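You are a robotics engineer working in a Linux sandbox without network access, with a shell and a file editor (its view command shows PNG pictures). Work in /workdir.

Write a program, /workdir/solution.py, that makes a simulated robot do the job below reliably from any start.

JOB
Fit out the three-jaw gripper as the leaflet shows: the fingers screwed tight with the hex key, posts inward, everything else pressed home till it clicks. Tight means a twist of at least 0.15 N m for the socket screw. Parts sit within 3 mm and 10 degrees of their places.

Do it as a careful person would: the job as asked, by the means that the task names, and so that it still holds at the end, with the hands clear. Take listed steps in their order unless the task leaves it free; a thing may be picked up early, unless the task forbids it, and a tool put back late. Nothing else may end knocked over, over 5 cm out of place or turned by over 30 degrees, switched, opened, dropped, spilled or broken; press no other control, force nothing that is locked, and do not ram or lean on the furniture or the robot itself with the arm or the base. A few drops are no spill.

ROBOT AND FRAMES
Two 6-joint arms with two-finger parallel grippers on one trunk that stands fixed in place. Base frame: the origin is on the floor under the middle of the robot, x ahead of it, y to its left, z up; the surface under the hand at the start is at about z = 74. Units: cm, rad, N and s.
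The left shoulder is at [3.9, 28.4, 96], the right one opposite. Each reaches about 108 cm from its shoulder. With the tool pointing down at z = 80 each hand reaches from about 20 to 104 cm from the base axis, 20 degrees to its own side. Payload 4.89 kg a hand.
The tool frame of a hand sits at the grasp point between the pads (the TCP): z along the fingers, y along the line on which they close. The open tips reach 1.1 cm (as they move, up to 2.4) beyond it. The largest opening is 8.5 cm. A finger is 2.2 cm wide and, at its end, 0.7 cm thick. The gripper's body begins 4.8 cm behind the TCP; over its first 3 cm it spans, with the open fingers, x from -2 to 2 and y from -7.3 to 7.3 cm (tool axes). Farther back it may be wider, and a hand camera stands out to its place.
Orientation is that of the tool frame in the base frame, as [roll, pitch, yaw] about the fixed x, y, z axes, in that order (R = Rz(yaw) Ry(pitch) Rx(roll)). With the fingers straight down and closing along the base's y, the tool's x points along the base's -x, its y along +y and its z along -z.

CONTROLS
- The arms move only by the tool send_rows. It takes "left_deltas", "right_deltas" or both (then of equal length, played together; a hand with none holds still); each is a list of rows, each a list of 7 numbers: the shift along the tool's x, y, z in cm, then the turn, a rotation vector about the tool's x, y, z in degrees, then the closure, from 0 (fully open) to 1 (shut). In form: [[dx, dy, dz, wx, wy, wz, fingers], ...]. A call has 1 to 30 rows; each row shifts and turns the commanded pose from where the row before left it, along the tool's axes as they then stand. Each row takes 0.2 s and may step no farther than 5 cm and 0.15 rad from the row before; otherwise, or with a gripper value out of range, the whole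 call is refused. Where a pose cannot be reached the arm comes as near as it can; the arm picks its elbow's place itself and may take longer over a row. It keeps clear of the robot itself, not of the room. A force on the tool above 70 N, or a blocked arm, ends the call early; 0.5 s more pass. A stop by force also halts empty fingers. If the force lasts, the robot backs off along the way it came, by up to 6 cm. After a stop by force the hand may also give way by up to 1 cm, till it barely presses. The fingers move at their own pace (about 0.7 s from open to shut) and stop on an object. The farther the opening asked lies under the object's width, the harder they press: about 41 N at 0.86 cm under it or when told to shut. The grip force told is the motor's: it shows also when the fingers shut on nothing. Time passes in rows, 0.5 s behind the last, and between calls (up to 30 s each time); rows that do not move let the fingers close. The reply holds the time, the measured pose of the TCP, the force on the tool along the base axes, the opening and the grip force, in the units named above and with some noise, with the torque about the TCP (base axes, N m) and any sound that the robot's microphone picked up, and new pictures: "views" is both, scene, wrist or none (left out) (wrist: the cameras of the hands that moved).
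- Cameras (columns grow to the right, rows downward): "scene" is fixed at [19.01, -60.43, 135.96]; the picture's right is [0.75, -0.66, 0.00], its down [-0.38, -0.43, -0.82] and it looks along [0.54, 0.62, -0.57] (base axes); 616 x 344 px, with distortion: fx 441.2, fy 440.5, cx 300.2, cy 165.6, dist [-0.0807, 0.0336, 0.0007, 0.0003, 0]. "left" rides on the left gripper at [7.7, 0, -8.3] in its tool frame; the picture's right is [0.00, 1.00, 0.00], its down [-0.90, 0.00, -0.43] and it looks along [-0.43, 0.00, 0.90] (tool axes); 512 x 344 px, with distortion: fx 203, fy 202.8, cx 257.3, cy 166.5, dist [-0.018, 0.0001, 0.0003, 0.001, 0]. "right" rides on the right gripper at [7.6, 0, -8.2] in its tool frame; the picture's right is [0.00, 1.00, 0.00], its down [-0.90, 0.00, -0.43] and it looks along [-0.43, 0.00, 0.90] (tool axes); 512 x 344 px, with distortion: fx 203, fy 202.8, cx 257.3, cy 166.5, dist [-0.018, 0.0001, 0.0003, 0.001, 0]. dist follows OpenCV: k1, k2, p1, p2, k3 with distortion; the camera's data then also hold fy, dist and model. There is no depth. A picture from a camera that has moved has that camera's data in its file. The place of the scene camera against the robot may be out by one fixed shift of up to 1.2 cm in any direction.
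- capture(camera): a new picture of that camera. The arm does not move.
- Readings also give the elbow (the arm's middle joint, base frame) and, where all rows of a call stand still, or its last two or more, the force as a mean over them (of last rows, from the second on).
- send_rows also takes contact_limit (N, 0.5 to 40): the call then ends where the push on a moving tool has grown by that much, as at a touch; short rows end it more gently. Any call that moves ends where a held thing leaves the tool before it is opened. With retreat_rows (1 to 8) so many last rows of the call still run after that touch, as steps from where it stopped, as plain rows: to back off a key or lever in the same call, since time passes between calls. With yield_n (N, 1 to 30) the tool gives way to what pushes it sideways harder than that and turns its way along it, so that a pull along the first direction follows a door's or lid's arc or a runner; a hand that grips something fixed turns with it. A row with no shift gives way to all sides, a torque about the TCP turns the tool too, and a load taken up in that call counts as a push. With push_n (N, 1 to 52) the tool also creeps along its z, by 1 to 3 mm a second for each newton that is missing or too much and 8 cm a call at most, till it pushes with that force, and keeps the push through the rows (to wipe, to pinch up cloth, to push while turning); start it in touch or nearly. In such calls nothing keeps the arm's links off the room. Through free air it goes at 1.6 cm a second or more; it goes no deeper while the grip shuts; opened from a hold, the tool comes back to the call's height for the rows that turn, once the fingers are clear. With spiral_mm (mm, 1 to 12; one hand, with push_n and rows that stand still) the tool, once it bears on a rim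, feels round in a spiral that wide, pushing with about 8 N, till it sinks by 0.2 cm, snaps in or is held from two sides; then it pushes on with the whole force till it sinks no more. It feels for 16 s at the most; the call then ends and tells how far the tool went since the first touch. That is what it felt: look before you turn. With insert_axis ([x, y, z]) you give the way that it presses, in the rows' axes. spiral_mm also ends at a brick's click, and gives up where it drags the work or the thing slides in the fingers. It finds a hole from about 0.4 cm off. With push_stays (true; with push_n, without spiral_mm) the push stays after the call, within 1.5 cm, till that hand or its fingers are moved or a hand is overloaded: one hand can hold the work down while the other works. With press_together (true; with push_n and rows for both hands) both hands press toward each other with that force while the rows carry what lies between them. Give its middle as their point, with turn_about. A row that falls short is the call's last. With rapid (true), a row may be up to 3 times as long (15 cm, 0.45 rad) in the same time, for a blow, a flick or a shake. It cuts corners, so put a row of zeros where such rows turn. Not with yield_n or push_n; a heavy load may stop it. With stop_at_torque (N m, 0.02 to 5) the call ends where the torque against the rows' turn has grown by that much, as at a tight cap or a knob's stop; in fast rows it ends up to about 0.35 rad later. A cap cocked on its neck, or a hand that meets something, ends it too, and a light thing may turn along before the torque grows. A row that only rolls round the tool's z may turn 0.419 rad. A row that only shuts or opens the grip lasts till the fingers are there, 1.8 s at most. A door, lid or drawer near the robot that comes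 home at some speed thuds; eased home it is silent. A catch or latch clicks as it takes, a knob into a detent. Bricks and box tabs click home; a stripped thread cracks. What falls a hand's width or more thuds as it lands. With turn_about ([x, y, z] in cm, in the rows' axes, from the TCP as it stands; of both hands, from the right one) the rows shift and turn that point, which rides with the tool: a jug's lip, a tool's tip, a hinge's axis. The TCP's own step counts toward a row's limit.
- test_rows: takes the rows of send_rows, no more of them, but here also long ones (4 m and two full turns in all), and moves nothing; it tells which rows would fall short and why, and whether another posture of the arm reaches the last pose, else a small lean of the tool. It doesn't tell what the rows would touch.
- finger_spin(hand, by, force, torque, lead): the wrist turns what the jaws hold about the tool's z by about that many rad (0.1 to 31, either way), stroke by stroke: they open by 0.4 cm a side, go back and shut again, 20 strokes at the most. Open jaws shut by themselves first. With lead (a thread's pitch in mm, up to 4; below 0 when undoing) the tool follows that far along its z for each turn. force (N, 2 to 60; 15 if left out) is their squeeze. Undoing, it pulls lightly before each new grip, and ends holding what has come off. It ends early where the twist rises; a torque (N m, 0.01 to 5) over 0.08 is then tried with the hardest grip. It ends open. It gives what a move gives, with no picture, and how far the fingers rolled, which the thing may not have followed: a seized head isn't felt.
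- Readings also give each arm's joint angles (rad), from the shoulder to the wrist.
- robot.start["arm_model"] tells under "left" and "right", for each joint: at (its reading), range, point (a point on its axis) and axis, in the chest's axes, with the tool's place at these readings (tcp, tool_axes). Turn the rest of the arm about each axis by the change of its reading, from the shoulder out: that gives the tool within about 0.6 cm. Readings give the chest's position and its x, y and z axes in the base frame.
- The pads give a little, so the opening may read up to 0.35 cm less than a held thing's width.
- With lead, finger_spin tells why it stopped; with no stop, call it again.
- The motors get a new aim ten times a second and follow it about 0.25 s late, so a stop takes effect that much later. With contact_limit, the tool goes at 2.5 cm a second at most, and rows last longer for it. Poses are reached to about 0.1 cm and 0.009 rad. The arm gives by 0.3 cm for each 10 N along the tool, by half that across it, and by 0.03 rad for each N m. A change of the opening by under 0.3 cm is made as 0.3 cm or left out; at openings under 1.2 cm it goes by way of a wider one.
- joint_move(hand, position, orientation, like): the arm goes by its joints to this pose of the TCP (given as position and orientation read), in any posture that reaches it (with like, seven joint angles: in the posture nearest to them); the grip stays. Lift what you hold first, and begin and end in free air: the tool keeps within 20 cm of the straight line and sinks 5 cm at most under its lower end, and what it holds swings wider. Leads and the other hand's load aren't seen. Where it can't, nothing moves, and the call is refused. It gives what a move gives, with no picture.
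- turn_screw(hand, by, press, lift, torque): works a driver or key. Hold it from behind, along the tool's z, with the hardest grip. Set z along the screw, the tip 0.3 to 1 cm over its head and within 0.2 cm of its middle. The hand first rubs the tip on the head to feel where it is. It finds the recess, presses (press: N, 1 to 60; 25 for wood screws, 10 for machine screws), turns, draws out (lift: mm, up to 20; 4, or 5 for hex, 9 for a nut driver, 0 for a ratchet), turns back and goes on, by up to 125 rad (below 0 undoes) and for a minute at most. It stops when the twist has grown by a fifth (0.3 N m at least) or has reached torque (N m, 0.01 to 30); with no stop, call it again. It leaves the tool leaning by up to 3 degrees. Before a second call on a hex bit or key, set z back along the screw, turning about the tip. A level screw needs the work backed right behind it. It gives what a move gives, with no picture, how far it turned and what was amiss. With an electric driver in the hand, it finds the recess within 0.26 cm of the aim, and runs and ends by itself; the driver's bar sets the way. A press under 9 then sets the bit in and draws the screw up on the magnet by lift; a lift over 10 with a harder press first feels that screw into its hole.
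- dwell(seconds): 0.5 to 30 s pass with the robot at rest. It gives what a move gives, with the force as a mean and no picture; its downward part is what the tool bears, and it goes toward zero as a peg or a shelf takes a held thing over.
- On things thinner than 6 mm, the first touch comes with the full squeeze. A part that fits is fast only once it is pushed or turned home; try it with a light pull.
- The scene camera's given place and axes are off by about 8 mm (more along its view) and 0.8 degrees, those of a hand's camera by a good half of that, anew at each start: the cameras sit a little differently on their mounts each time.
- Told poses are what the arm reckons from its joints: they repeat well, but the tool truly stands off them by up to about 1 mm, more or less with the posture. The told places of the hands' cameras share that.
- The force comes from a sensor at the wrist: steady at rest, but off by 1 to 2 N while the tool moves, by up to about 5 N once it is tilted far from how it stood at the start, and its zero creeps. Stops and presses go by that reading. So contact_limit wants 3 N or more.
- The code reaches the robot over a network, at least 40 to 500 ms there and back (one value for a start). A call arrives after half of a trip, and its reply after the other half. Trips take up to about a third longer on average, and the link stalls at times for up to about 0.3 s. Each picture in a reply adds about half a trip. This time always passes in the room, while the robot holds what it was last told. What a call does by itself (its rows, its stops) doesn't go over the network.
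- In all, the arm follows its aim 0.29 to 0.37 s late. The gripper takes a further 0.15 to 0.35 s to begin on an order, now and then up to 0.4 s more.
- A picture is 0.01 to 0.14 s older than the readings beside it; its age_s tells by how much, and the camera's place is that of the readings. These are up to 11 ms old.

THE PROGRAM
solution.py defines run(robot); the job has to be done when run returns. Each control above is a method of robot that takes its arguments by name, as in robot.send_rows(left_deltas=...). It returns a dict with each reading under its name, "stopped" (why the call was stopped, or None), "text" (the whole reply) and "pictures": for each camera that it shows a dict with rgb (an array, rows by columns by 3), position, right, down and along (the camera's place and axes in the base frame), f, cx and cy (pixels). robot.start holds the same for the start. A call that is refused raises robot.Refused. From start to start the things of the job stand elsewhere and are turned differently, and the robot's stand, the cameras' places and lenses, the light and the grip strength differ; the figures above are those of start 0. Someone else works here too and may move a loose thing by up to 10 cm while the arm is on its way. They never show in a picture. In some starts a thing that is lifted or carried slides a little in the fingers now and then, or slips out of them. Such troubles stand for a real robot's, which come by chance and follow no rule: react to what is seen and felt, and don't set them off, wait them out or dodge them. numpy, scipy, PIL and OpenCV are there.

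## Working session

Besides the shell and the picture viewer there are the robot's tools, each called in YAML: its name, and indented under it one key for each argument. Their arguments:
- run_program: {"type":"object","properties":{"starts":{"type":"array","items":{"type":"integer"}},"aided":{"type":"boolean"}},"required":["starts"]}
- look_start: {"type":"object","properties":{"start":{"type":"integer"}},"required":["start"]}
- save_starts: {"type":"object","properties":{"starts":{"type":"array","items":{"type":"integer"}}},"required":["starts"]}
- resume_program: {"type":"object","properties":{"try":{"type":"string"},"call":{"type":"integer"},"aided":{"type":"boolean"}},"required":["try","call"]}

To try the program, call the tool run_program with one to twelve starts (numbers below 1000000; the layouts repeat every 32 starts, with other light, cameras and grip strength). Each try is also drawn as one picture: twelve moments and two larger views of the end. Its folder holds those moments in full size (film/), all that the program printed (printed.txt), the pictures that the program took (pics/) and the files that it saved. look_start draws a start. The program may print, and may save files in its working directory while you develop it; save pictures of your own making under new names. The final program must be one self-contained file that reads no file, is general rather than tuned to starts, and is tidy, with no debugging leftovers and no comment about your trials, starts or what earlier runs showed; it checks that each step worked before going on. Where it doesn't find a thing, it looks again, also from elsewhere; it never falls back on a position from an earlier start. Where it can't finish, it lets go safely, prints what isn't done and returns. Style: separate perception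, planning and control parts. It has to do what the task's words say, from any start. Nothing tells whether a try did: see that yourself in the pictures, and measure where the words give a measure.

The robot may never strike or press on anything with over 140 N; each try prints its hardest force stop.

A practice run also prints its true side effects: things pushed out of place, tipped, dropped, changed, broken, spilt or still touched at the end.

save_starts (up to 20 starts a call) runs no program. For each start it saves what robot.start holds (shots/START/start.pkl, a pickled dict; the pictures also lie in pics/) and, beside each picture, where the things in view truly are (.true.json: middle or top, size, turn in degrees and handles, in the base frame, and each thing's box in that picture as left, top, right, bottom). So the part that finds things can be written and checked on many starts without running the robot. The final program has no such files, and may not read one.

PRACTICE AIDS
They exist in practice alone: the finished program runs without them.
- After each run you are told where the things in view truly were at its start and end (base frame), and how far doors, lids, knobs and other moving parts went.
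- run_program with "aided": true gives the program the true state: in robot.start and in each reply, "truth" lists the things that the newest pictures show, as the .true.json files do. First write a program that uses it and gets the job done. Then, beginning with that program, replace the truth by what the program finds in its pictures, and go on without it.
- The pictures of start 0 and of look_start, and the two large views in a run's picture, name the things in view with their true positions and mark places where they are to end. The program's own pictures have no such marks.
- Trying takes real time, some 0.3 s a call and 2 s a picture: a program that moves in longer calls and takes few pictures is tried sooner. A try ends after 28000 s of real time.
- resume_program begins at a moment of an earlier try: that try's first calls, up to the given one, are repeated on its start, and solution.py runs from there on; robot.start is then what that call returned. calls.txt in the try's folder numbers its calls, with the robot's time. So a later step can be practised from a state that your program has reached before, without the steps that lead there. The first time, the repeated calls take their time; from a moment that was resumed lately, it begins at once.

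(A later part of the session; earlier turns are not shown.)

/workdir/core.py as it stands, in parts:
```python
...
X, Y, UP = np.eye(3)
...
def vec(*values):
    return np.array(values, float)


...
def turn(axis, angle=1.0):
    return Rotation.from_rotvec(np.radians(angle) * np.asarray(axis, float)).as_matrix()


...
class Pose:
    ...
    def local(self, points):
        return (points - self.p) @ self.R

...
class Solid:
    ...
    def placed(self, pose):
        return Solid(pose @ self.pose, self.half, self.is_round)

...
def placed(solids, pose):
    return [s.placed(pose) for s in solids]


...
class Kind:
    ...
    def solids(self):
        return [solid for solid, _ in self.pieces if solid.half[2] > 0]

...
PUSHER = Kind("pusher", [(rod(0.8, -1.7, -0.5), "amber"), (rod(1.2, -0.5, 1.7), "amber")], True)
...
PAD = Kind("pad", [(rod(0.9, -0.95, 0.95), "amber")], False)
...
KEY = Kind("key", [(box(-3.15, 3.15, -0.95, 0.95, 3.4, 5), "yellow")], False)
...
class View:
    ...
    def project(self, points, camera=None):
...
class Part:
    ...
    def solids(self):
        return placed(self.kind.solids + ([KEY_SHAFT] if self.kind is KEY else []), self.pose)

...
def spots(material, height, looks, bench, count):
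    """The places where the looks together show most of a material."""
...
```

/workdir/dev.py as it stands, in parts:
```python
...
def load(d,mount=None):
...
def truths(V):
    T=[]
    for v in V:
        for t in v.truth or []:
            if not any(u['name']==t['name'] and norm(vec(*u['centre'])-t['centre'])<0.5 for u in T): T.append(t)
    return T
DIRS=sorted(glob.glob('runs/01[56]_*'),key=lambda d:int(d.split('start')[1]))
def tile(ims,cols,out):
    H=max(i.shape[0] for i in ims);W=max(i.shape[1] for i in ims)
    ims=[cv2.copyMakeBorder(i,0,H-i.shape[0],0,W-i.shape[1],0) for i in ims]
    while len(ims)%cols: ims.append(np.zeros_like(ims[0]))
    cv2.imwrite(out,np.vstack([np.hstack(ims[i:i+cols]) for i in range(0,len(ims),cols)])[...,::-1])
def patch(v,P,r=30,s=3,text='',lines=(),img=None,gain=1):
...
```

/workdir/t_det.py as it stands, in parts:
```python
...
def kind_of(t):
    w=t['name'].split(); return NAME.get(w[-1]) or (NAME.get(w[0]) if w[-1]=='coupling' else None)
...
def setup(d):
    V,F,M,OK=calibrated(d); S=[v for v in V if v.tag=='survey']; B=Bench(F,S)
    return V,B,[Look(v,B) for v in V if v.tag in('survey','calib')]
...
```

```bash
cd /workdir && python3 - <<'E'
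from dev import *
from collections import Counter
s=pickle.load(open('shots/0/start.pkl','rb'))
print([k for k in s])
import pprint; pprint.pprint(s['arm_model'],width=200,compact=True)
for d in DIRS:
    V,_=load(d); T=truths(V); c=Counter(t['name'] for t in T)
    print(d[-7:],{k:v for k,v in c.items() if v not in (1,3) or (v==3 and not any(w in k for w in('pin','screw','finger')))})
print(c)
P=pickle.load(open('allp.pkl','rb')); print(type(P)); print(list(P.items())[0] if isinstance(P,dict) else P[0])
print(pickle.load(open('hubs.pkl','rb')))
E
```

```text
['stopped', 'text', 'clock', 'left_position', 'left_orientation', 'left_wrist_force', 'left_torque', 'left_finger_gap', 'left_gripper_force', 'left_joint angles', 'left_elbow', 'right_position', 'right_orientation', 'right_wrist_force', 'right_torque', 'right_finger_gap', 'right_gripper_force', 'right_joint angles', 'right_elbow', 'chest position', 'chest axes', 'pictures', 'arm_model']
{'left': {'at': [0.15219, 0.00052, 0.0, 1.77971, 1.78006, 1.5708, 0.15237],
          'axis': [[0.0, 0.0, -1.0], [0.1516, 0.9884, 0.0], [0.0, 0.0, 0.0], [0.1516, 0.9884, 0.0], [-0.1516, -0.9884, 0.0], [0.9884, -0.1516, -0.0002], [0.0002, 0.0, 1.0]],
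          'point': [[6.0, 42.0, 0.0], [3.91, 28.36, 0.0], [3.91, 28.36, 0.0], [5.92, 41.3, 42.5], [43.82, 35.49, 34.35], [41.89, 22.94, 34.35], [51.77, 21.42, 24.35]],
          'range': [[-2.96706, 2.96706], [-1.65806, 1.95477], [0.0, 0.0], [0.03491, 2.86234], [-1.15192, 4.76475], [-2.96706, 2.96706], [-3.05433, 3.05433]],
          'slides': [False, False, False, False, False, False, False],
          'tcp': [51.77, 21.42, 10.14],
          'tool_axes': [[-1.0, -0.0003, 0.0002], [-0.0003, 1.0, 0.0], [-0.0002, 0.0, -1.0]]},
 'right': {'at': [-0.16458, 0.21502, 0.0, 1.5317, 1.7476, 1.57376, -0.16581],
           'axis': [[0.0, 0.0, 1.0], [0.1638, 0.9865, 0.0], [0.0, 0.0, 0.0], [0.1638, 0.9865, 0.0], [-0.1638, -0.9865, 0.0], [-0.9865, 0.1638, -0.001], [0.0005, -0.0031, -1.0]],
           'point': [[6.0, -42.0, 0.0], [8.26, -28.39, 0.0], [8.26, -28.39, 0.0], [15.06, -42.79, 41.52], [53.13, -49.12, 34.67], [55.21, -36.59, 34.67], [65.08, -38.26, 24.68]],
           'range': [[-2.96706, 2.96706], [-1.65806, 1.95477], [0.0, 0.0], [0.03491, 2.86234], [-1.15192, 4.76475], [-2.96706, 2.96706], [-3.05433, 3.05433]],
           'slides': [False, False, False, False, False, False, False],
           'tcp': [65.09, -38.3, 10.47],
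           'tool_axes': [[-1.0, -0.0013, -0.0005], [-0.0013, 1.0, -0.0031], [0.0005, -0.0031, -1.0]]}}
_start0 {}
_start4 {}
_start6 {}
_start7 {}
_start8 {}
_start9 {}
start10 {'stores carton': 2}
start12 {}
start15 {}
start16 {}
start18 {}
start19 {}
start20 {}
start21 {}
start29 {}
Counter({'gripper finger': 3, 'dowel pin': 3, 'socket screw': 3, 'orange finger pad': 3, 'brass pusher': 1, 'blue air coupling': 1, 'red air coupling': 1, 'tee-handle hex key': 1, 'key holder': 1, 'screw holder': 1, 'coupling holder': 1})
<class 'dict'>
('gripper finger', [(0, 73.0, -39.4, 76.3, 14.0, 0, 5.2, 2.0, 4.6), (0, 73.0, -16.1, 76.3, -17.0, 0, 5.2, 2.0, 4.6), (0, 58.5, -26.1, 76.3, 130.0, 0, 5.2, 2.0, 4.6), (1, 63.8, -19.3, 76.3, -88.0, 0, 5.2, 2.0, 4.6), (1, 41.1, -13.4, 76.3, 75.0, 0, 5.2, 2.0, 4.6), (1, 49.4, -18.2, 76.3, -36.0, 0, 5.2, 2.0, 4.6), (2, 54.8, -10.6, 76.3, 149.0, 0, 5.2, 2.0, 4.6), (2, 38.9, -12.5, 76.3, 111.0, 0, 5.2, 2.0, 4.6), (2, 57.7, -21.4, 76.3, 106.0, 0, 5.2, 2.0, 4.6), (3, 65.9, -11.6, 76.3, -114.0, 0, 5.2, 2.0, 4.6), (3, 41.8, 2.2, 76.3, 41.0, 0, 5.2, 2.0, 4.6), (3, 51.8, -10.2, 76.3, -29.0, 0, 5.2, 2.0, 4.6), (4, 57.8, -36.9, 76.3, -81.0, 0, 5.2, 2.0, 4.6), (4, 34.9, -18.4, 76.3, 176.0, 0, 5.2, 2.0, 4.6), (4, 34.7, -6.3, 76.3, -109.0, 0, 5.2, 2.0, 4.6), (5, 63.0, -32.2, 76.3, 31.0, 0, 5.2, 2.0, 4.6), (5, 49.6, -16.6, 76.3, 167.0, 0, 5.2, 2.0, 4.6), (5, 62.3, -8.2, 76.3, 104.0, 0, 5.2, 2.0, 4.6), (6, 41.5, -11.4, 76.3, -158.0, 0, 5.2, 2.0, 4.6), (6, 34.5, -0.5, 76.3, 87.0, 0, 5.2, 2.0, 4.6), (6, 58.6, -25.0, 76.3, 103.0, 0, 5.2, 2.0, 4.6), (7, 27.3, 1.3, 76.3, -83.0, 0, 5.2, 2.0, 4.6), (7, 45.3, -15.1, 76.3, -65.0, 0, 5.2, 2.0, 4.6), (7, 50.6, -23.1, 76.3, -170.0, 0, 5.2, 2.0, 4.6), (8, 53.6, -16.6, 76.3, -138.0, 0, 5.2, 2.0, 4.6), (8, 40.5, -35.4, 76.3,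 15.0, 0, 5.2, 2.0, 4.6), (8, 44.5, -17.6, 76.3, 14.0, 0, 5.2, 2.0, 4.6), (9, 46.8, -29.1, 76.3, -93.0, 0, 5.2, 2.0, 4.6), (9, 56.6, -38.2, 76.3, 24.0, 0, 5.2, 2.0, 4.6), (9, 43.6, -22.0, 76.3, 160.0, 0, 5.2, 2.0, 4.6), (10, 55.4, -21.2, 76.3, 151.0, 0, 5.2, 2.0, 4.6), (10, 67.0, -28.4, 76.3, 73.0, 0, 5.2, 2.0, 4.6), (10, 35.5, -18.8, 76.3, 123.0, 0, 5.2, 2.0, 4.6), (11, 49.3, -15.8, 76.3, -126.0, 0, 5.2, 2.0, 4.6), (11, 41.4, -26.2, 76.3, -121.0, 0, 5.2, 2.0, 4.6), (11, 34.0, -26.6, 76.3, -154.0, 0, 5.2, 2.0, 4.6), (12, 49.7, -18.4, 76.3, 162.0, 0, 5.2, 2.0, 4.6), (12, 43.4, -1.5, 76.3, -55.0, 0, 5.2, 2.0, 4.6), (12, 45.8, -26.3, 76.3, 133.0, 0, 5.2, 2.0, 4.6), (13, 48.4, -19.5, 76.3, -69.0, 0, 5.2, 2.0, 4.6), (13, 29.5, -20.2, 76.3, -180.0, 0, 5.2, 2.0, 4.6), (13, 40.8, -16.6, 76.3, -121.0, 0, 5.2, 2.0, 4.6), (14, 54.2, -30.5, 76.3, 79.0, 0, 5.2, 2.0, 4.6), (14, 48.2, -28.1, 76.3, -101.0, 0, 5.2, 2.0, 4.6), (14, 52.3, -17.9, 76.3, -162.0, 0, 5.2, 2.0, 4.6), (15, 49.5, -14.1, 76.3, -26.0, 0, 5.2, 2.0, 4.6), (15, 42.5, -16.5, 76.3, 54.0, 0, 5.2, 2.0, 4.6), (15, 49.6, -27.6, 76.3, 3.0, 0, 5.2, 2.0, 4.6), (16, 32.1, -27.0, 76.3, 100.0, 0, 5.2, 2.0, 4.6), (16, 47.4, -14.7, 76.3, -87.0, 0, 5.2, 2.0, 4.6), (16, 54.2, -17.2, 76.3, -39.0, 0, 5.2, 2.0, 4.6), (17, 70.8, -12.6, 76.3, -56.0, 0, 5.2, 2.0, 4.6), (17, 48.6, -14.7, 76.3, -77.0, 0, 5.2, 2.0, 4.6), (17, 49.2, -0.6, 76.3, -138.0, 0, 5.2, 2.0, 4.6), (18, 79.9, -0.9, 76.3, 24.0, 0, 5.2, 2.0, 4.6), (18, 84.8, -18.2, 76.3, -47.0, 0, 5.2, 2.0, 4.6), (18, 72.2, -2.1, 76.3, 161.0, 0, 5.2, 2.0, 4.6), (19, 34.1, -21.2, 76.3, 41.0, 0, 5.2, 2.0, 4.6), (19, 56.9, -18.4, 76.3, 82.0, 0, 5.2, 2.0, 4.6), (19, 50.9, -31.3, 76.3, -64.0, 0, 5.2, 2.0, 4.6), (20, 37.1, -1.4, 76.3, -101.0, 0, 5.2, 2.0, 4.6), (20, 54.0, -25.7, 76.3, 171.0, 0, 5.2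, 2.0, 4.6), (20, 60.8, -10.8, 76.3, 103.0, 0, 5.2, 2.0, 4.6), (21, 32.1, -18.0, 76.3, -75.0, 0, 5.2, 2.0, 4.6), (21, 51.9, -13.8, 76.3, 85.0, 0, 5.2, 2.0, 4.6), (21, 35.9, -3.9, 76.3, -82.0, 0, 5.2, 2.0, 4.6), (22, 44.5, -15.3, 76.3, 65.0, 0, 5.2, 2.0, 4.6), (22, 27.5, -2.5, 76.3, -159.0, 0, 5.2, 2.0, 4.6), (22, 44.1, -31.3, 76.3, 87.0, 0, 5.2, 2.0, 4.6), (23, 72.0, -36.0, 76.3, -69.0, 0, 5.2, 2.0, 4.6), (23, 71.4, -24.7, 76.3, -141.0, 0, 5.2, 2.0, 4.6), (23, 51.2, -20.7, 76.3, 134.0, 0, 5.2, 2.0, 4.6), (24, 79.9, -16.0, 76.3, -127.0, 0, 5.2, 2.0, 4.6), (24, 62.0, -17.9, 76.3, -66.0, 0, 5.2, 2.0, 4.6), (24, 55.7, -12.7, 76.3, 57.0, 0, 5.2, 2.0, 4.6), (25, 36.9, 6.0, 76.3, 141.0, 0, 5.2, 2.0, 4.6), (25, 61.6, -21.0, 76.3, -91.0, 0, 5.2, 2.0, 4.6), (25, 61.4, -27.5, 76.3, -24.0, 0, 5.2, 2.0, 4.6), (26, 52.7, -27.7, 76.3, 176.0, 0, 5.2, 2.0, 4.6), (26, 72.8, 1.7, 76.3, -95.0, 0, 5.2, 2.0, 4.6), (26, 42.3, -1.4, 76.3, -137.0, 0, 5.2, 2.0, 4.6), (27, 52.9, -21.1, 76.3, 13.0, 0, 5.2, 2.0, 4.6), (27, 62.2, -13.8, 76.3, -107.0, 0, 5.2, 2.0, 4.6), (27, 42.5, -18.5, 76.3, 80.0, 0, 5.2, 2.0, 4.6), (28, 56.8, 8.4, 76.3, 179.0, 0, 5.2, 2.0, 4.6), (28, 45.2, -16.5, 76.3, -1.0, 0, 5.2, 2.0, 4.6), (28, 35.3, -15.2, 76.3, -48.0, 0, 5.2, 2.0, 4.6), (29, 48.8, -32.4, 76.3, 50.0, 0, 5.2, 2.0, 4.6), (29, 34.4, -30.3, 76.3, -166.0, 0, 5.2, 2.0, 4.6), (29, 50.5, -9.5, 76.3, -11.0, 0, 5.2, 2.0, 4.6), (30, 52.6, -17.2, 76.3, 137.0, 0, 5.2, 2.0, 4.6), (30, 56.5, -28.3, 76.3, 29.0, 0, 5.2, 2.0, 4.6), (30, 32.5, -35.4, 76.3, 7.0, 0, 5.2, 2.0, 4.6), (31, 52.0, -18.6, 76.3, 143.0, 0, 5.2, 2.0, 4.6), (31, 61.7, -30.1, 76.3, 125.0, 0, 5.2, 2.0, 4.6), (31, 56.1, -40.1, 76.3, 133.0, 0, 5.2, 2.0, 4.6)])
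{0: array([72.1, -3.8, 74. ]), 1: array([62.4, -3. , 74. ]), 2: array([47.8,  1.9, 74. ]), 3: array([57.1,  1.9, 74. ]), 4: array([53.4, -3.4, 74. ]), 5: array([62.4,  6.4, 74. ]), 6: array([53. ,  1.9, 74. ]), 7: array([47.4,  1.9, 74. ]), 8: array([57.1, -3.4, 74. ]), 9: array([47.4, -2.6, 74. ]), 10: array([52.2,  1.1, 74. ]), 11: array([47. , -3.4, 74. ]), 12: array([62.4, -4.5, 74. ]), 13: array([47.4, -3. , 74. ]), 14: array([57.5, -3. , 74. ]), 15: array([53. ,  1.9, 74. ]), 16: array([52.6,  2.3, 74. ]), 17: array([67.7,  1.5, 74. ]), 18: array([77. , 12.4, 74. ]), 19: array([52.6, -2.6, 74. ]), 20: array([52.2,  1.5, 74. ]), 21: array([52.6,  2.3, 74. ]), 22: array([48.1,  1.5, 74. ]), 23: array([57.9,  2.3, 74. ]), 24: array([72.5, -3. , 74. ]), 25: array([52.3, -2.2, 74. ]), 26: array([62.8, -3. , 74. ]), 27: array([51.9, -3. , 74. ]), 28: array([47.7, -2.6, 74. ]), 29: array([47.7,  1.1, 74. ]), 30: array([52.6, -3. , 74. ]), 31: array([52.6, -3. , 74. ])}
```

```bash
cd /workdir && grep -l spiral runs/*/solution.py runs/*/calls.txt; grep -n "def run" -A40 runs/008_start27/solution.py | cut -c1-200; grep -n "probe\|depth\|push\|top\|truth\|>>" runs/008_start27/log.txt | cut -c1-170 | head -70
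```

```text
runs/013_start27/solution.py
runs/014_start27/solution.py
104:def run(robot):
105-    c=Ctl(robot)
106-    try:
107-        hole=FX+[4.5,0,81.4]
108-        top_press(c,'left',hole+UP*1.25,tool()); c.truth('dowel',hole)
109-        c.rel('left',[0,0,8])
110-        B=pick_hand(c,'left',[48.0,31.2],-58,3.6,1.7,1.4,0.8,1.8)
111-        hole=FX+[-7.9,-2.4,78.0]; insert(c,B,hole,2.4+3.6-1.4,'red',gap=3.2)
112-        top_press(c,B,hole+UP*2.6,tool()); c.truth('red',hole); c.rel(B,[0,0,10])
113-        B=pick_hand(c,'right',[31.7,-0.9],178,3.4,1.7,1.4,1.2,2.4)
114-        hole=FX+[0,0,81.4]; insert(c,B,hole,2.4+3.4-1.4,'pusher',gap=3.8)
115-        top_press(c,B,hole+UP*2.1,tool()); c.truth('pusher',hole); c.rel(B,[0,0,10])
116-    finally: c.save()
1:over top l p [56.98, -3.06, 85.65] e [-0.02, -0.06, 0.0] 0.12 F [0.2, -0.4, 0.4] gap 2.55 0.1 t 100.9
3:touch top l p [56.98, -3.04, 85.08] e [-0.02, -0.04, 0.93] 0.12 F [-0.3, -0.5, 1.4] gap 0.0 29.3 t 104.4
4:    >> ['stopped in row 6 (left hand): touch; '] {'stopped in row 6 (left hand)': "the force on the tool changed by as much as was asked; the commanded pose now lies on
5:top10 l p [56.99, -3.05, 85.07] e [0.01, -0.01, -0.01] 0.11 F [-1.9, 1.1, 9.4] gap 0.0 26.6 t 106.1
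6:top20 l p [56.99, -3.05, 85.07] e [0.0, 0.0, 0.0] 0.13 F [-4.5, 2.6, 20.0] gap 0.0 27.0 t 107.9
7:top35 l p [56.99, -3.05, 85.06] e [0.0, 0.0, -0.01] 0.06 F [-7.8, 5.3, 35.2] gap 0.0 26.6 t 109.6
9:  truth dowel pin [57.0, -3.0, 81.3] -86.0 180
23:  truth red air coupling [44.6, -5.3, 80.3] 89.0 0
24:probe r p [44.51, -5.39, 82.4] e [-0.09, 0.01, 2.3] 0.27 F [0.0, -0.2, 0.4] gap 1.59 36.8 t 144.6
25:    >> ['stopped in row 7 (right hand): touch; '] {'stopped in row 7 (right hand)': "the force on the tool changed by as much as was asked; the commanded pose now lies
26:depth 0.19999999999998863
27:push8 r p [44.51, -5.38, 82.16] e [0.0, 0.01, -0.24] 0.0 F [-0.1, -1.0, 6.6] gap 1.59 36.7 t 146.3
28:depth 0.44
29:push15 r p [44.51, -5.38, 81.85] e [0.0, 0.0, -0.31] 0.06 F [-2.3, -1.6, 12.4] gap 1.59 36.8 t 148.1
30:depth 0.75
31:push25 r p [44.6, -5.37, 81.28] e [0.09, 0.01, -0.57] 0.23 F [-2.9, -1.6, 16.2] gap 1.59 36.8 t 149.8
32:    >> ['heard: snap'] {'heard': 'snap'}
33:depth 1.32
34:push35 r p [44.58, -5.38, 80.9] e [-0.02, -0.01, -0.38] 0.0 F [-6.9, -4.8, 32.5] gap 1.59 36.3 t 151.6
35:depth 1.7
38:  truth red air coupling [44.6, -5.4, 78.6] 88.0 1
39:over top r p [44.62, -5.38, 83.61] e [0.02, 0.02, 0.01] 0.43 F [0.1, -0.7, -0.2] gap 3.16 0.1 t 156.4
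41:touch top r p [44.59, -5.39, 82.78] e [-0.01, 0.01, 0.68] 0.43 F [-0.2, 0.1, 1.9] gap 0.0 29.8 t 160.5
42:    >> ['stopped in row 8 (right hand): touch; '] {'stopped in row 8 (right hand)': "the force on the tool changed by as much as was asked; the commanded pose now lies
43:top10 r p [44.59, -5.39, 82.78] e [0.0, 0.0, 0.0] 0.0 F [-1.6, -1.4, 9.1] gap 0.0 26.9 t 162.2
44:top20 r p [44.59, -5.37, 82.77] e [0.0, 0.02, -0.01] 0.0 F [-4.5, -2.9, 21.6] gap 0.0 27.2 t 163.9
45:top35 r p [44.59, -5.37, 82.77] e [0.0, 0.0, 0.0] 0.13 F [-6.7, -4.6, 34.2] gap 0.0 26.6 t 165.7
47:  truth red air coupling [44.6, -5.4, 78.6] 88.0 0
61:  truth brass pusher [52.4, -2.9, 83.6] -91.0 1
62:probe l p [52.65, -2.98, 85.36] e [0.15, 0.02, 2.06] 0.61 F [1.1, -1.2, 0.7] gap 2.41 36.9 t 198.8
63:    >> ['stopped in row 8 (left hand): touch; '] {'stopped in row 8 (left hand)': "the force on the tool changed by as much as was asked; the commanded pose now lies o
64:depth 0.44000000000001194
65:push8 l p [52.62, -2.98, 84.74] e [-0.03, 0.0, -0.62] 0.29 F [3.2, -0.6, 0.7] gap 2.41 36.7 t 200.5
66:depth 1.06
67:push15 l p [52.63, -3.03, 84.51] e [0.01, -0.05, -0.23] 0.0 F [0.3, 1.9, 15.2] gap 2.41 37.2 t 202.2
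68:depth 1.29
69:push25 l p [52.69, -2.98, 84.35] e [0.06, 0.05, -0.16] 0.11 F [-1.4, 3.8, 22.4] gap 2.41 36.8 t 204.0
70:    >> ['heard: snap'] {'heard': 'snap'}
71:depth 1.45
72:push35 l p [52.69, -2.99, 83.8] e [0.0, -0.01, -0.55] 0.0 F [-0.8, 4.7, 33.0] gap 2.41 36.9 t 205.8
73:depth 2.0
76:  truth brass pusher [52.5, -3.0, 81.9] -91.0 0
77:over top l p [52.45, -2.92, 86.53] e [-0.05, 0.08, 0.03] 0.27 F [0.4, 0.0, -0.3] gap 3.8 0.0 t 210.7
79:touch top l p [52.48, -2.96, 86.02] e [-0.02, 0.04, 1.02] 0.24 F [0.4, 0.2, 1.4] gap 0.0 27.2 t 214.5
80:    >> ['stopped in row 6 (left hand): touch; '] {'stopped in row 6 (left hand)': "the force on the tool changed by as much as was asked; the commanded pose now lies o
81:top10 l p [52.47, -2.96, 86.01] e [-0.01, 0.0, -0.01] 0.0 F [-1.6, 1.7, 9.4] gap 0.0 26.5 t 216.2
82:top20 l p [52.47, -2.96, 86.01] e [0.0, 0.0, 0.0] 0.11 F [-3.5, 3.2, 18.5] gap 0.0 26.8 t 218.0
83:top35 l p [52.47, -2.96, 86.0] e [0.0, 0.0, -0.01] 0.0 F [-6.8, 5.7, 34.0] gap 0.0 26.5 t 219.7
85:  truth brass pusher [52.5, -3.0, 81.9] -91.0 0
```

```bash
cd /workdir && cat > t_key.py <<'E'
from t_det import *
V,B,L=setup('runs/016_start19'); T=truths(V)
k=[t for t in T if kind_of(t) is KEY][0]; print(k)
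ims=[]
for l in L:
    if l.view.hand=='right' or True:
        u=l.view.project(vec(*k['centre'])+UP*4)
        if 0<u[0]<512 and 0<u[1]<344:
            so=KEY.solids[0].placed(Pose(k['centre'],turn(UP,k['yaw'])))
            ims.append(patch(l.view,vec(*k['centre'])+UP*4,60,2,str(l.view.i),[([so],(0,255,0))]))
            m=l.maps['yellow']; im=np.dstack([np.nan_to_num(m)*255,np.nan_to_num(m)*255,np.isnan(m)*120.])
            ims.append(patch(l.view,vec(*k['centre'])+UP*4,60,2,'',[([so],(0,255,0))],img=im))
tile(ims,6,'v/a.png')
print(spots('yellow',10,L,B,5))
V,B,L=setup('runs/016_start12'); T=truths(V)
print([(t['name'][:8],B.frame.local(vec(*t['centre'])).round(1)) for t in T if kind_of(t) in (PAD,PUSHER,KEY)])
print([B.frame.local(s).round(1) for s in spots('amber',1.2,L,B,8)])
E
python3 t_key.py
```

```text
{'name': 'tee-handle hex key', 'centre': [43.0, -26.6, 79.5], 'size': [6.4, 2.0, 10.0], 'yaw': 34.0, 'tilt': 0, 'foot_top_z': [74.5, 84.5]}
[array([ 41.2036019 , -27.60881621,  84.        ]), array([ 45.25503894, -24.98503736,  84.        ]), array([ 26.37623584, -42.57915972,  84.        ]), array([ 26.37847308, -36.17810223,  84.        ]), array([ 26.25625232, -24.51850788,  84.        ])]
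[('brass pu', array([-14.9,  -4.5,   1.2])), ('orange f', array([ -9.6, -27. ,   0.9])), ('orange f', array([ 5.1, 11.6,  0.9])), ('orange f', array([ -9.8, -33.2,   0.9])), ('tee-hand', array([  2.7, -35.9,   5.5]))]
[array([-14.8,  -4.4,   1.2]), array([ 5. , 11.6,  1.2]), array([ -9.7, -27. ,   1.2]), array([ -9.9, -33.2,   1.2]), array([  7.4, -37.5,   1.2]), array([  4. , -35.5,   1.2]), array([  1.7, -34. ,   1.2])]
```

View /workdir/v/a.png

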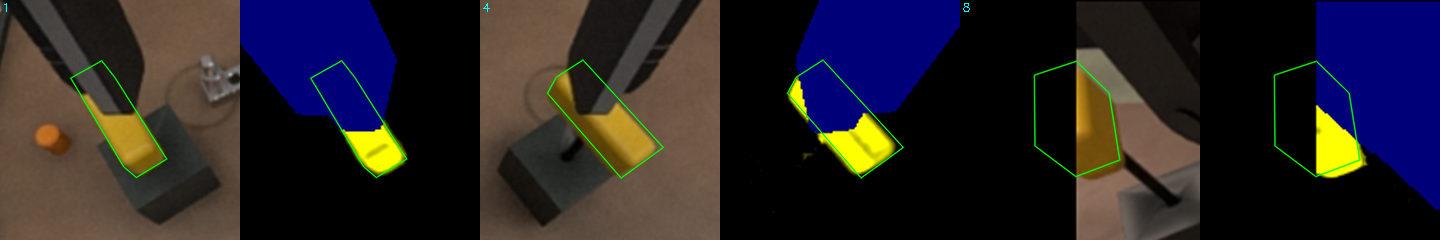

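```bash
cd /workdir && for r in 009 010 011 012 013; do echo == $r; sed -n '/^def run/,$p' runs/${r}_start27/solution.py | cut -c1-190 | head -32; done; grep -h -i "turn_screw\|recess\|amiss" runs/01*_start27/log.txt runs/01*_start27/calls.txt| cut -c1-500 | head
```

```text
== 009
def run(robot):
    c=Ctl(robot)
    try:
        c.grip['left']=0
        c.go('left',[50,20,98],tool())
        close_look(c,'left',[64,30.5,74.5],90)
        c.go('left',[45,20,98],tool())
        close_look(c,'left',[30.7,5.6,74.8],-20)
        c.go('left',[45,20,98],tool())
        # second pin: put in an open place first
        c.grip['left']=clo(2.2)
        c.move({'left':[([57.3,9.1,92],tool(3)),([57.3,9.1,80],tool(3))]},views='wrist',tag='a'); c.rel('left',[0,0,-3.5],step=1); c.jaw('left',0)
        c.move({'left':[([57.3,9.1,92],tool(3)),([38,14,92],tool(3)),([38,14,77],tool(3))]}); c.rel('left',[0,0,-0.52],step=.3); c.jaw('left',2.5); c.rel('left',[0,0,14],views='wrist')
        t=c.truth('dowel',np.array([38,14]))
        c.grip['left']=0
        close_look(c,'left',t['centre'],90)
        c.go('left',[40,20,98],tool())
        B=pick_hand(c,'left',t['centre'],t['yaw']+180,2.7,1.3,0.95,0.5,1.0)
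        hole=FX+Rz(-120)@[4.5,0,81.4]; insert(c,B,hole,2.4+2.7-0.95,'dowel',yaw=-30,gap=2.2,forces=(8,12,16))
        top_press(c,B,hole+UP*1.5,tool(-30)); c.truth('dowel',hole); c.rel(B,[0,0,10])
    finally: c.save()
== 010
def run(robot):
    c=Ctl(robot)
    try:
        B=pick_hand(c,'right',[37.8,3.1],86,2.7,1.3,0.95,0.5,1.0,True)
        J=Rz(-120)
        hole=FX+J@[4.5,0,81.4]; insert(c,B,hole,2.4+2.7-0.95,'dowel',yaw=-30,gap=2.2,forces=(8,12,16))
        top_press(c,B,hole+UP*1.4,tool(-30),(15,30)); c.truth('dowel',hole)
        h='right'; Q=tool(13); p=np.array([52.9,-21.1,76.55]); c.grip[h]=clo(3.6)
        c.move({B:[(c.cmd[B][0]+UP*8,tool()),([40,35,100],tool())],h:[(p+UP*14,Q),(p+UP*6,Q)]},views='wrist',tag='above finger')
        c.go(h,p,step=1.5); c.jaw(h,0,views='wrist')
        Q=tool(-120); tip=2.55
        c.move({h:[(p+UP*16,tool(13))]},views='wrist')
        insert(c,h,hole+UP*1.25,tip,'finger',yaw=-120,gap=3.4,forces=(5,10,20)); c.rel(h,[0,0,8])
        B=pick_hand(c,'left',[32.1,22.0],157,2.9,1.3,1.0,0.65,1.3,True)
        sh=FX+J@[6.1,0,82.6]; insert(c,B,sh,2.4+1.9,'screw',yaw=60,gap=2.6,forces=(4,))
        c.rel(B,[0,0,10])
        h='right'; Q=tool(-35); p=np.array([56.4,-39.8,84.8]); c.grip[h]=clo(4)
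        c.move({h:[(p+UP*13,Q),(p+UP*6,Q)]},views='wrist',tag='above key'); c.go(h,p,step=1.5); c.jaw(h,0,views='wrist')
        c.rel(h,[0,0,16],step=2,views='wrist'); c.truth('key',p)
        c.move({h:[(np.r_[sh[:2],101],tool()),(np.r_[sh[:2],84.4+10.3+0.6],tool())]},views='wrist',tag='key over'); c.truth('screw',sh); c.truth('hex key',sh)
        for i in range(2):
            c.last=robot.turn_screw(hand=h,by=60,press=10,lift=5,torque=0.3); c.show('turn',[h]); c.snap(h); c.truth('screw',sh); c.truth('finger',sh); c.truth('hex key',sh)
            break
    finally: c.save()
== 011
def run(robot):
    c=Ctl(robot); h='right'; sh=FX+Rz(-120)@[6.1,0,82.6]
    try:
        def roll(deg,n,**kw):
            c.last=robot.send_rows(right_deltas=[[0,0,0,0,0,deg/n,1]]*n,**kw); c.cmd[h]=c.pose(h); c.show(f'roll{deg}',[h]); log('   T',c.last['right_torque'])
        def state():
            c.snap(h); c.truth('screw',sh); c.truth('hex key',sh)
        P=np.r_[sh[:2],95.2]
        c.move({h:[(P,tool(80)),(P,tool(150))]})
        c.rel(h,[0,0,-2],step=0.15,contact_limit=3,tag='touch'); state()
        for i in range(4):
            roll(20,4,push_n=6); state()
        for i in range(3):
            roll(70,7,push_n=6); state()
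    finally: c.save()
== 012
def run(robot):
    c=Ctl(robot); h='right'; sh=FX+Rz(-120)@[6.1,0,82.6]
    try:
        def roll(deg,n,**kw):
            c.last=robot.send_rows(right_deltas=[[0,0,0,0,0,deg/n,1]]*n,**kw); c.cmd[h]=c.pose(h); c.show(f'roll{deg}',[h]); log('   T',c.last['right_torque'])
        def state():
            c.snap(h); c.truth('screw',sh); c.truth('hex key',sh)
        P=np.r_[sh[0]+0.03,sh[1],94.75]
        c.move({h:[(P+UP*.4,tool(80)),(P+UP*.4,tool(150))]})
        for i in range(9):
            c.go(h,P,tool(150-7*i)); sync(c,h); c.go(h,P-UP*1.2,tool(150-7*i),step=0.2,contact_limit=3,tag=f'touch{150-7*i}')
            if c.pose(h)[0][2]<94.15: break
        state()
        roll(0.01,3,push_n=8); state()
        roll(270,12,push_n=6); state()
    finally: c.save()
== 013
def run(robot):
    c=Ctl(robot); h='right'; sh=np.array([49.5,-8.27,0]); off=np.array([-0.12,0,0])
    try:
        def at(yaw,z): return (sh+UP*z-tool(yaw)@off,tool(yaw))
        def turn(a,b,step=12,**kw):
            n=max(1,int(abs(b-a)/step)); z=c.cmd[h][0][2]
            c.move({h:[at(y,z) for y in np.linspace(a,b,n+1)[1:]]},ang=0.15 if step<=8.5 else 0.15,tag=f'roll{a}to{b}',**kw); log('   T',c.last['right_torque'])
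        def state():
            c.snap(h); c.truth('screw',sh); c.truth('hex key',sh)
        c.move({h:[at(80,95.2),at(150,95.2)]})
        for i in range(5):
            y=150-12*i
            c.go(h,*at(y,95)); c.go(h,*at(y,93.6),step=0.2,contact_limit=5,tag=f'touch{y}')
            if c.pose(h)[0][2]<94.1: break
        state()
        turn(y,y-.01,push_n=10); turn(y,y-16,8,push_n=10); state(); turn(y-16,y+16,8,push_n=10); state()
        turn(y+16,y-200,8,push_n=8); state()
    finally: c.save()
    >> ['turned: 2.286', 'stopped: the bit has found no recess']
65 205.3 s turn_screw
```

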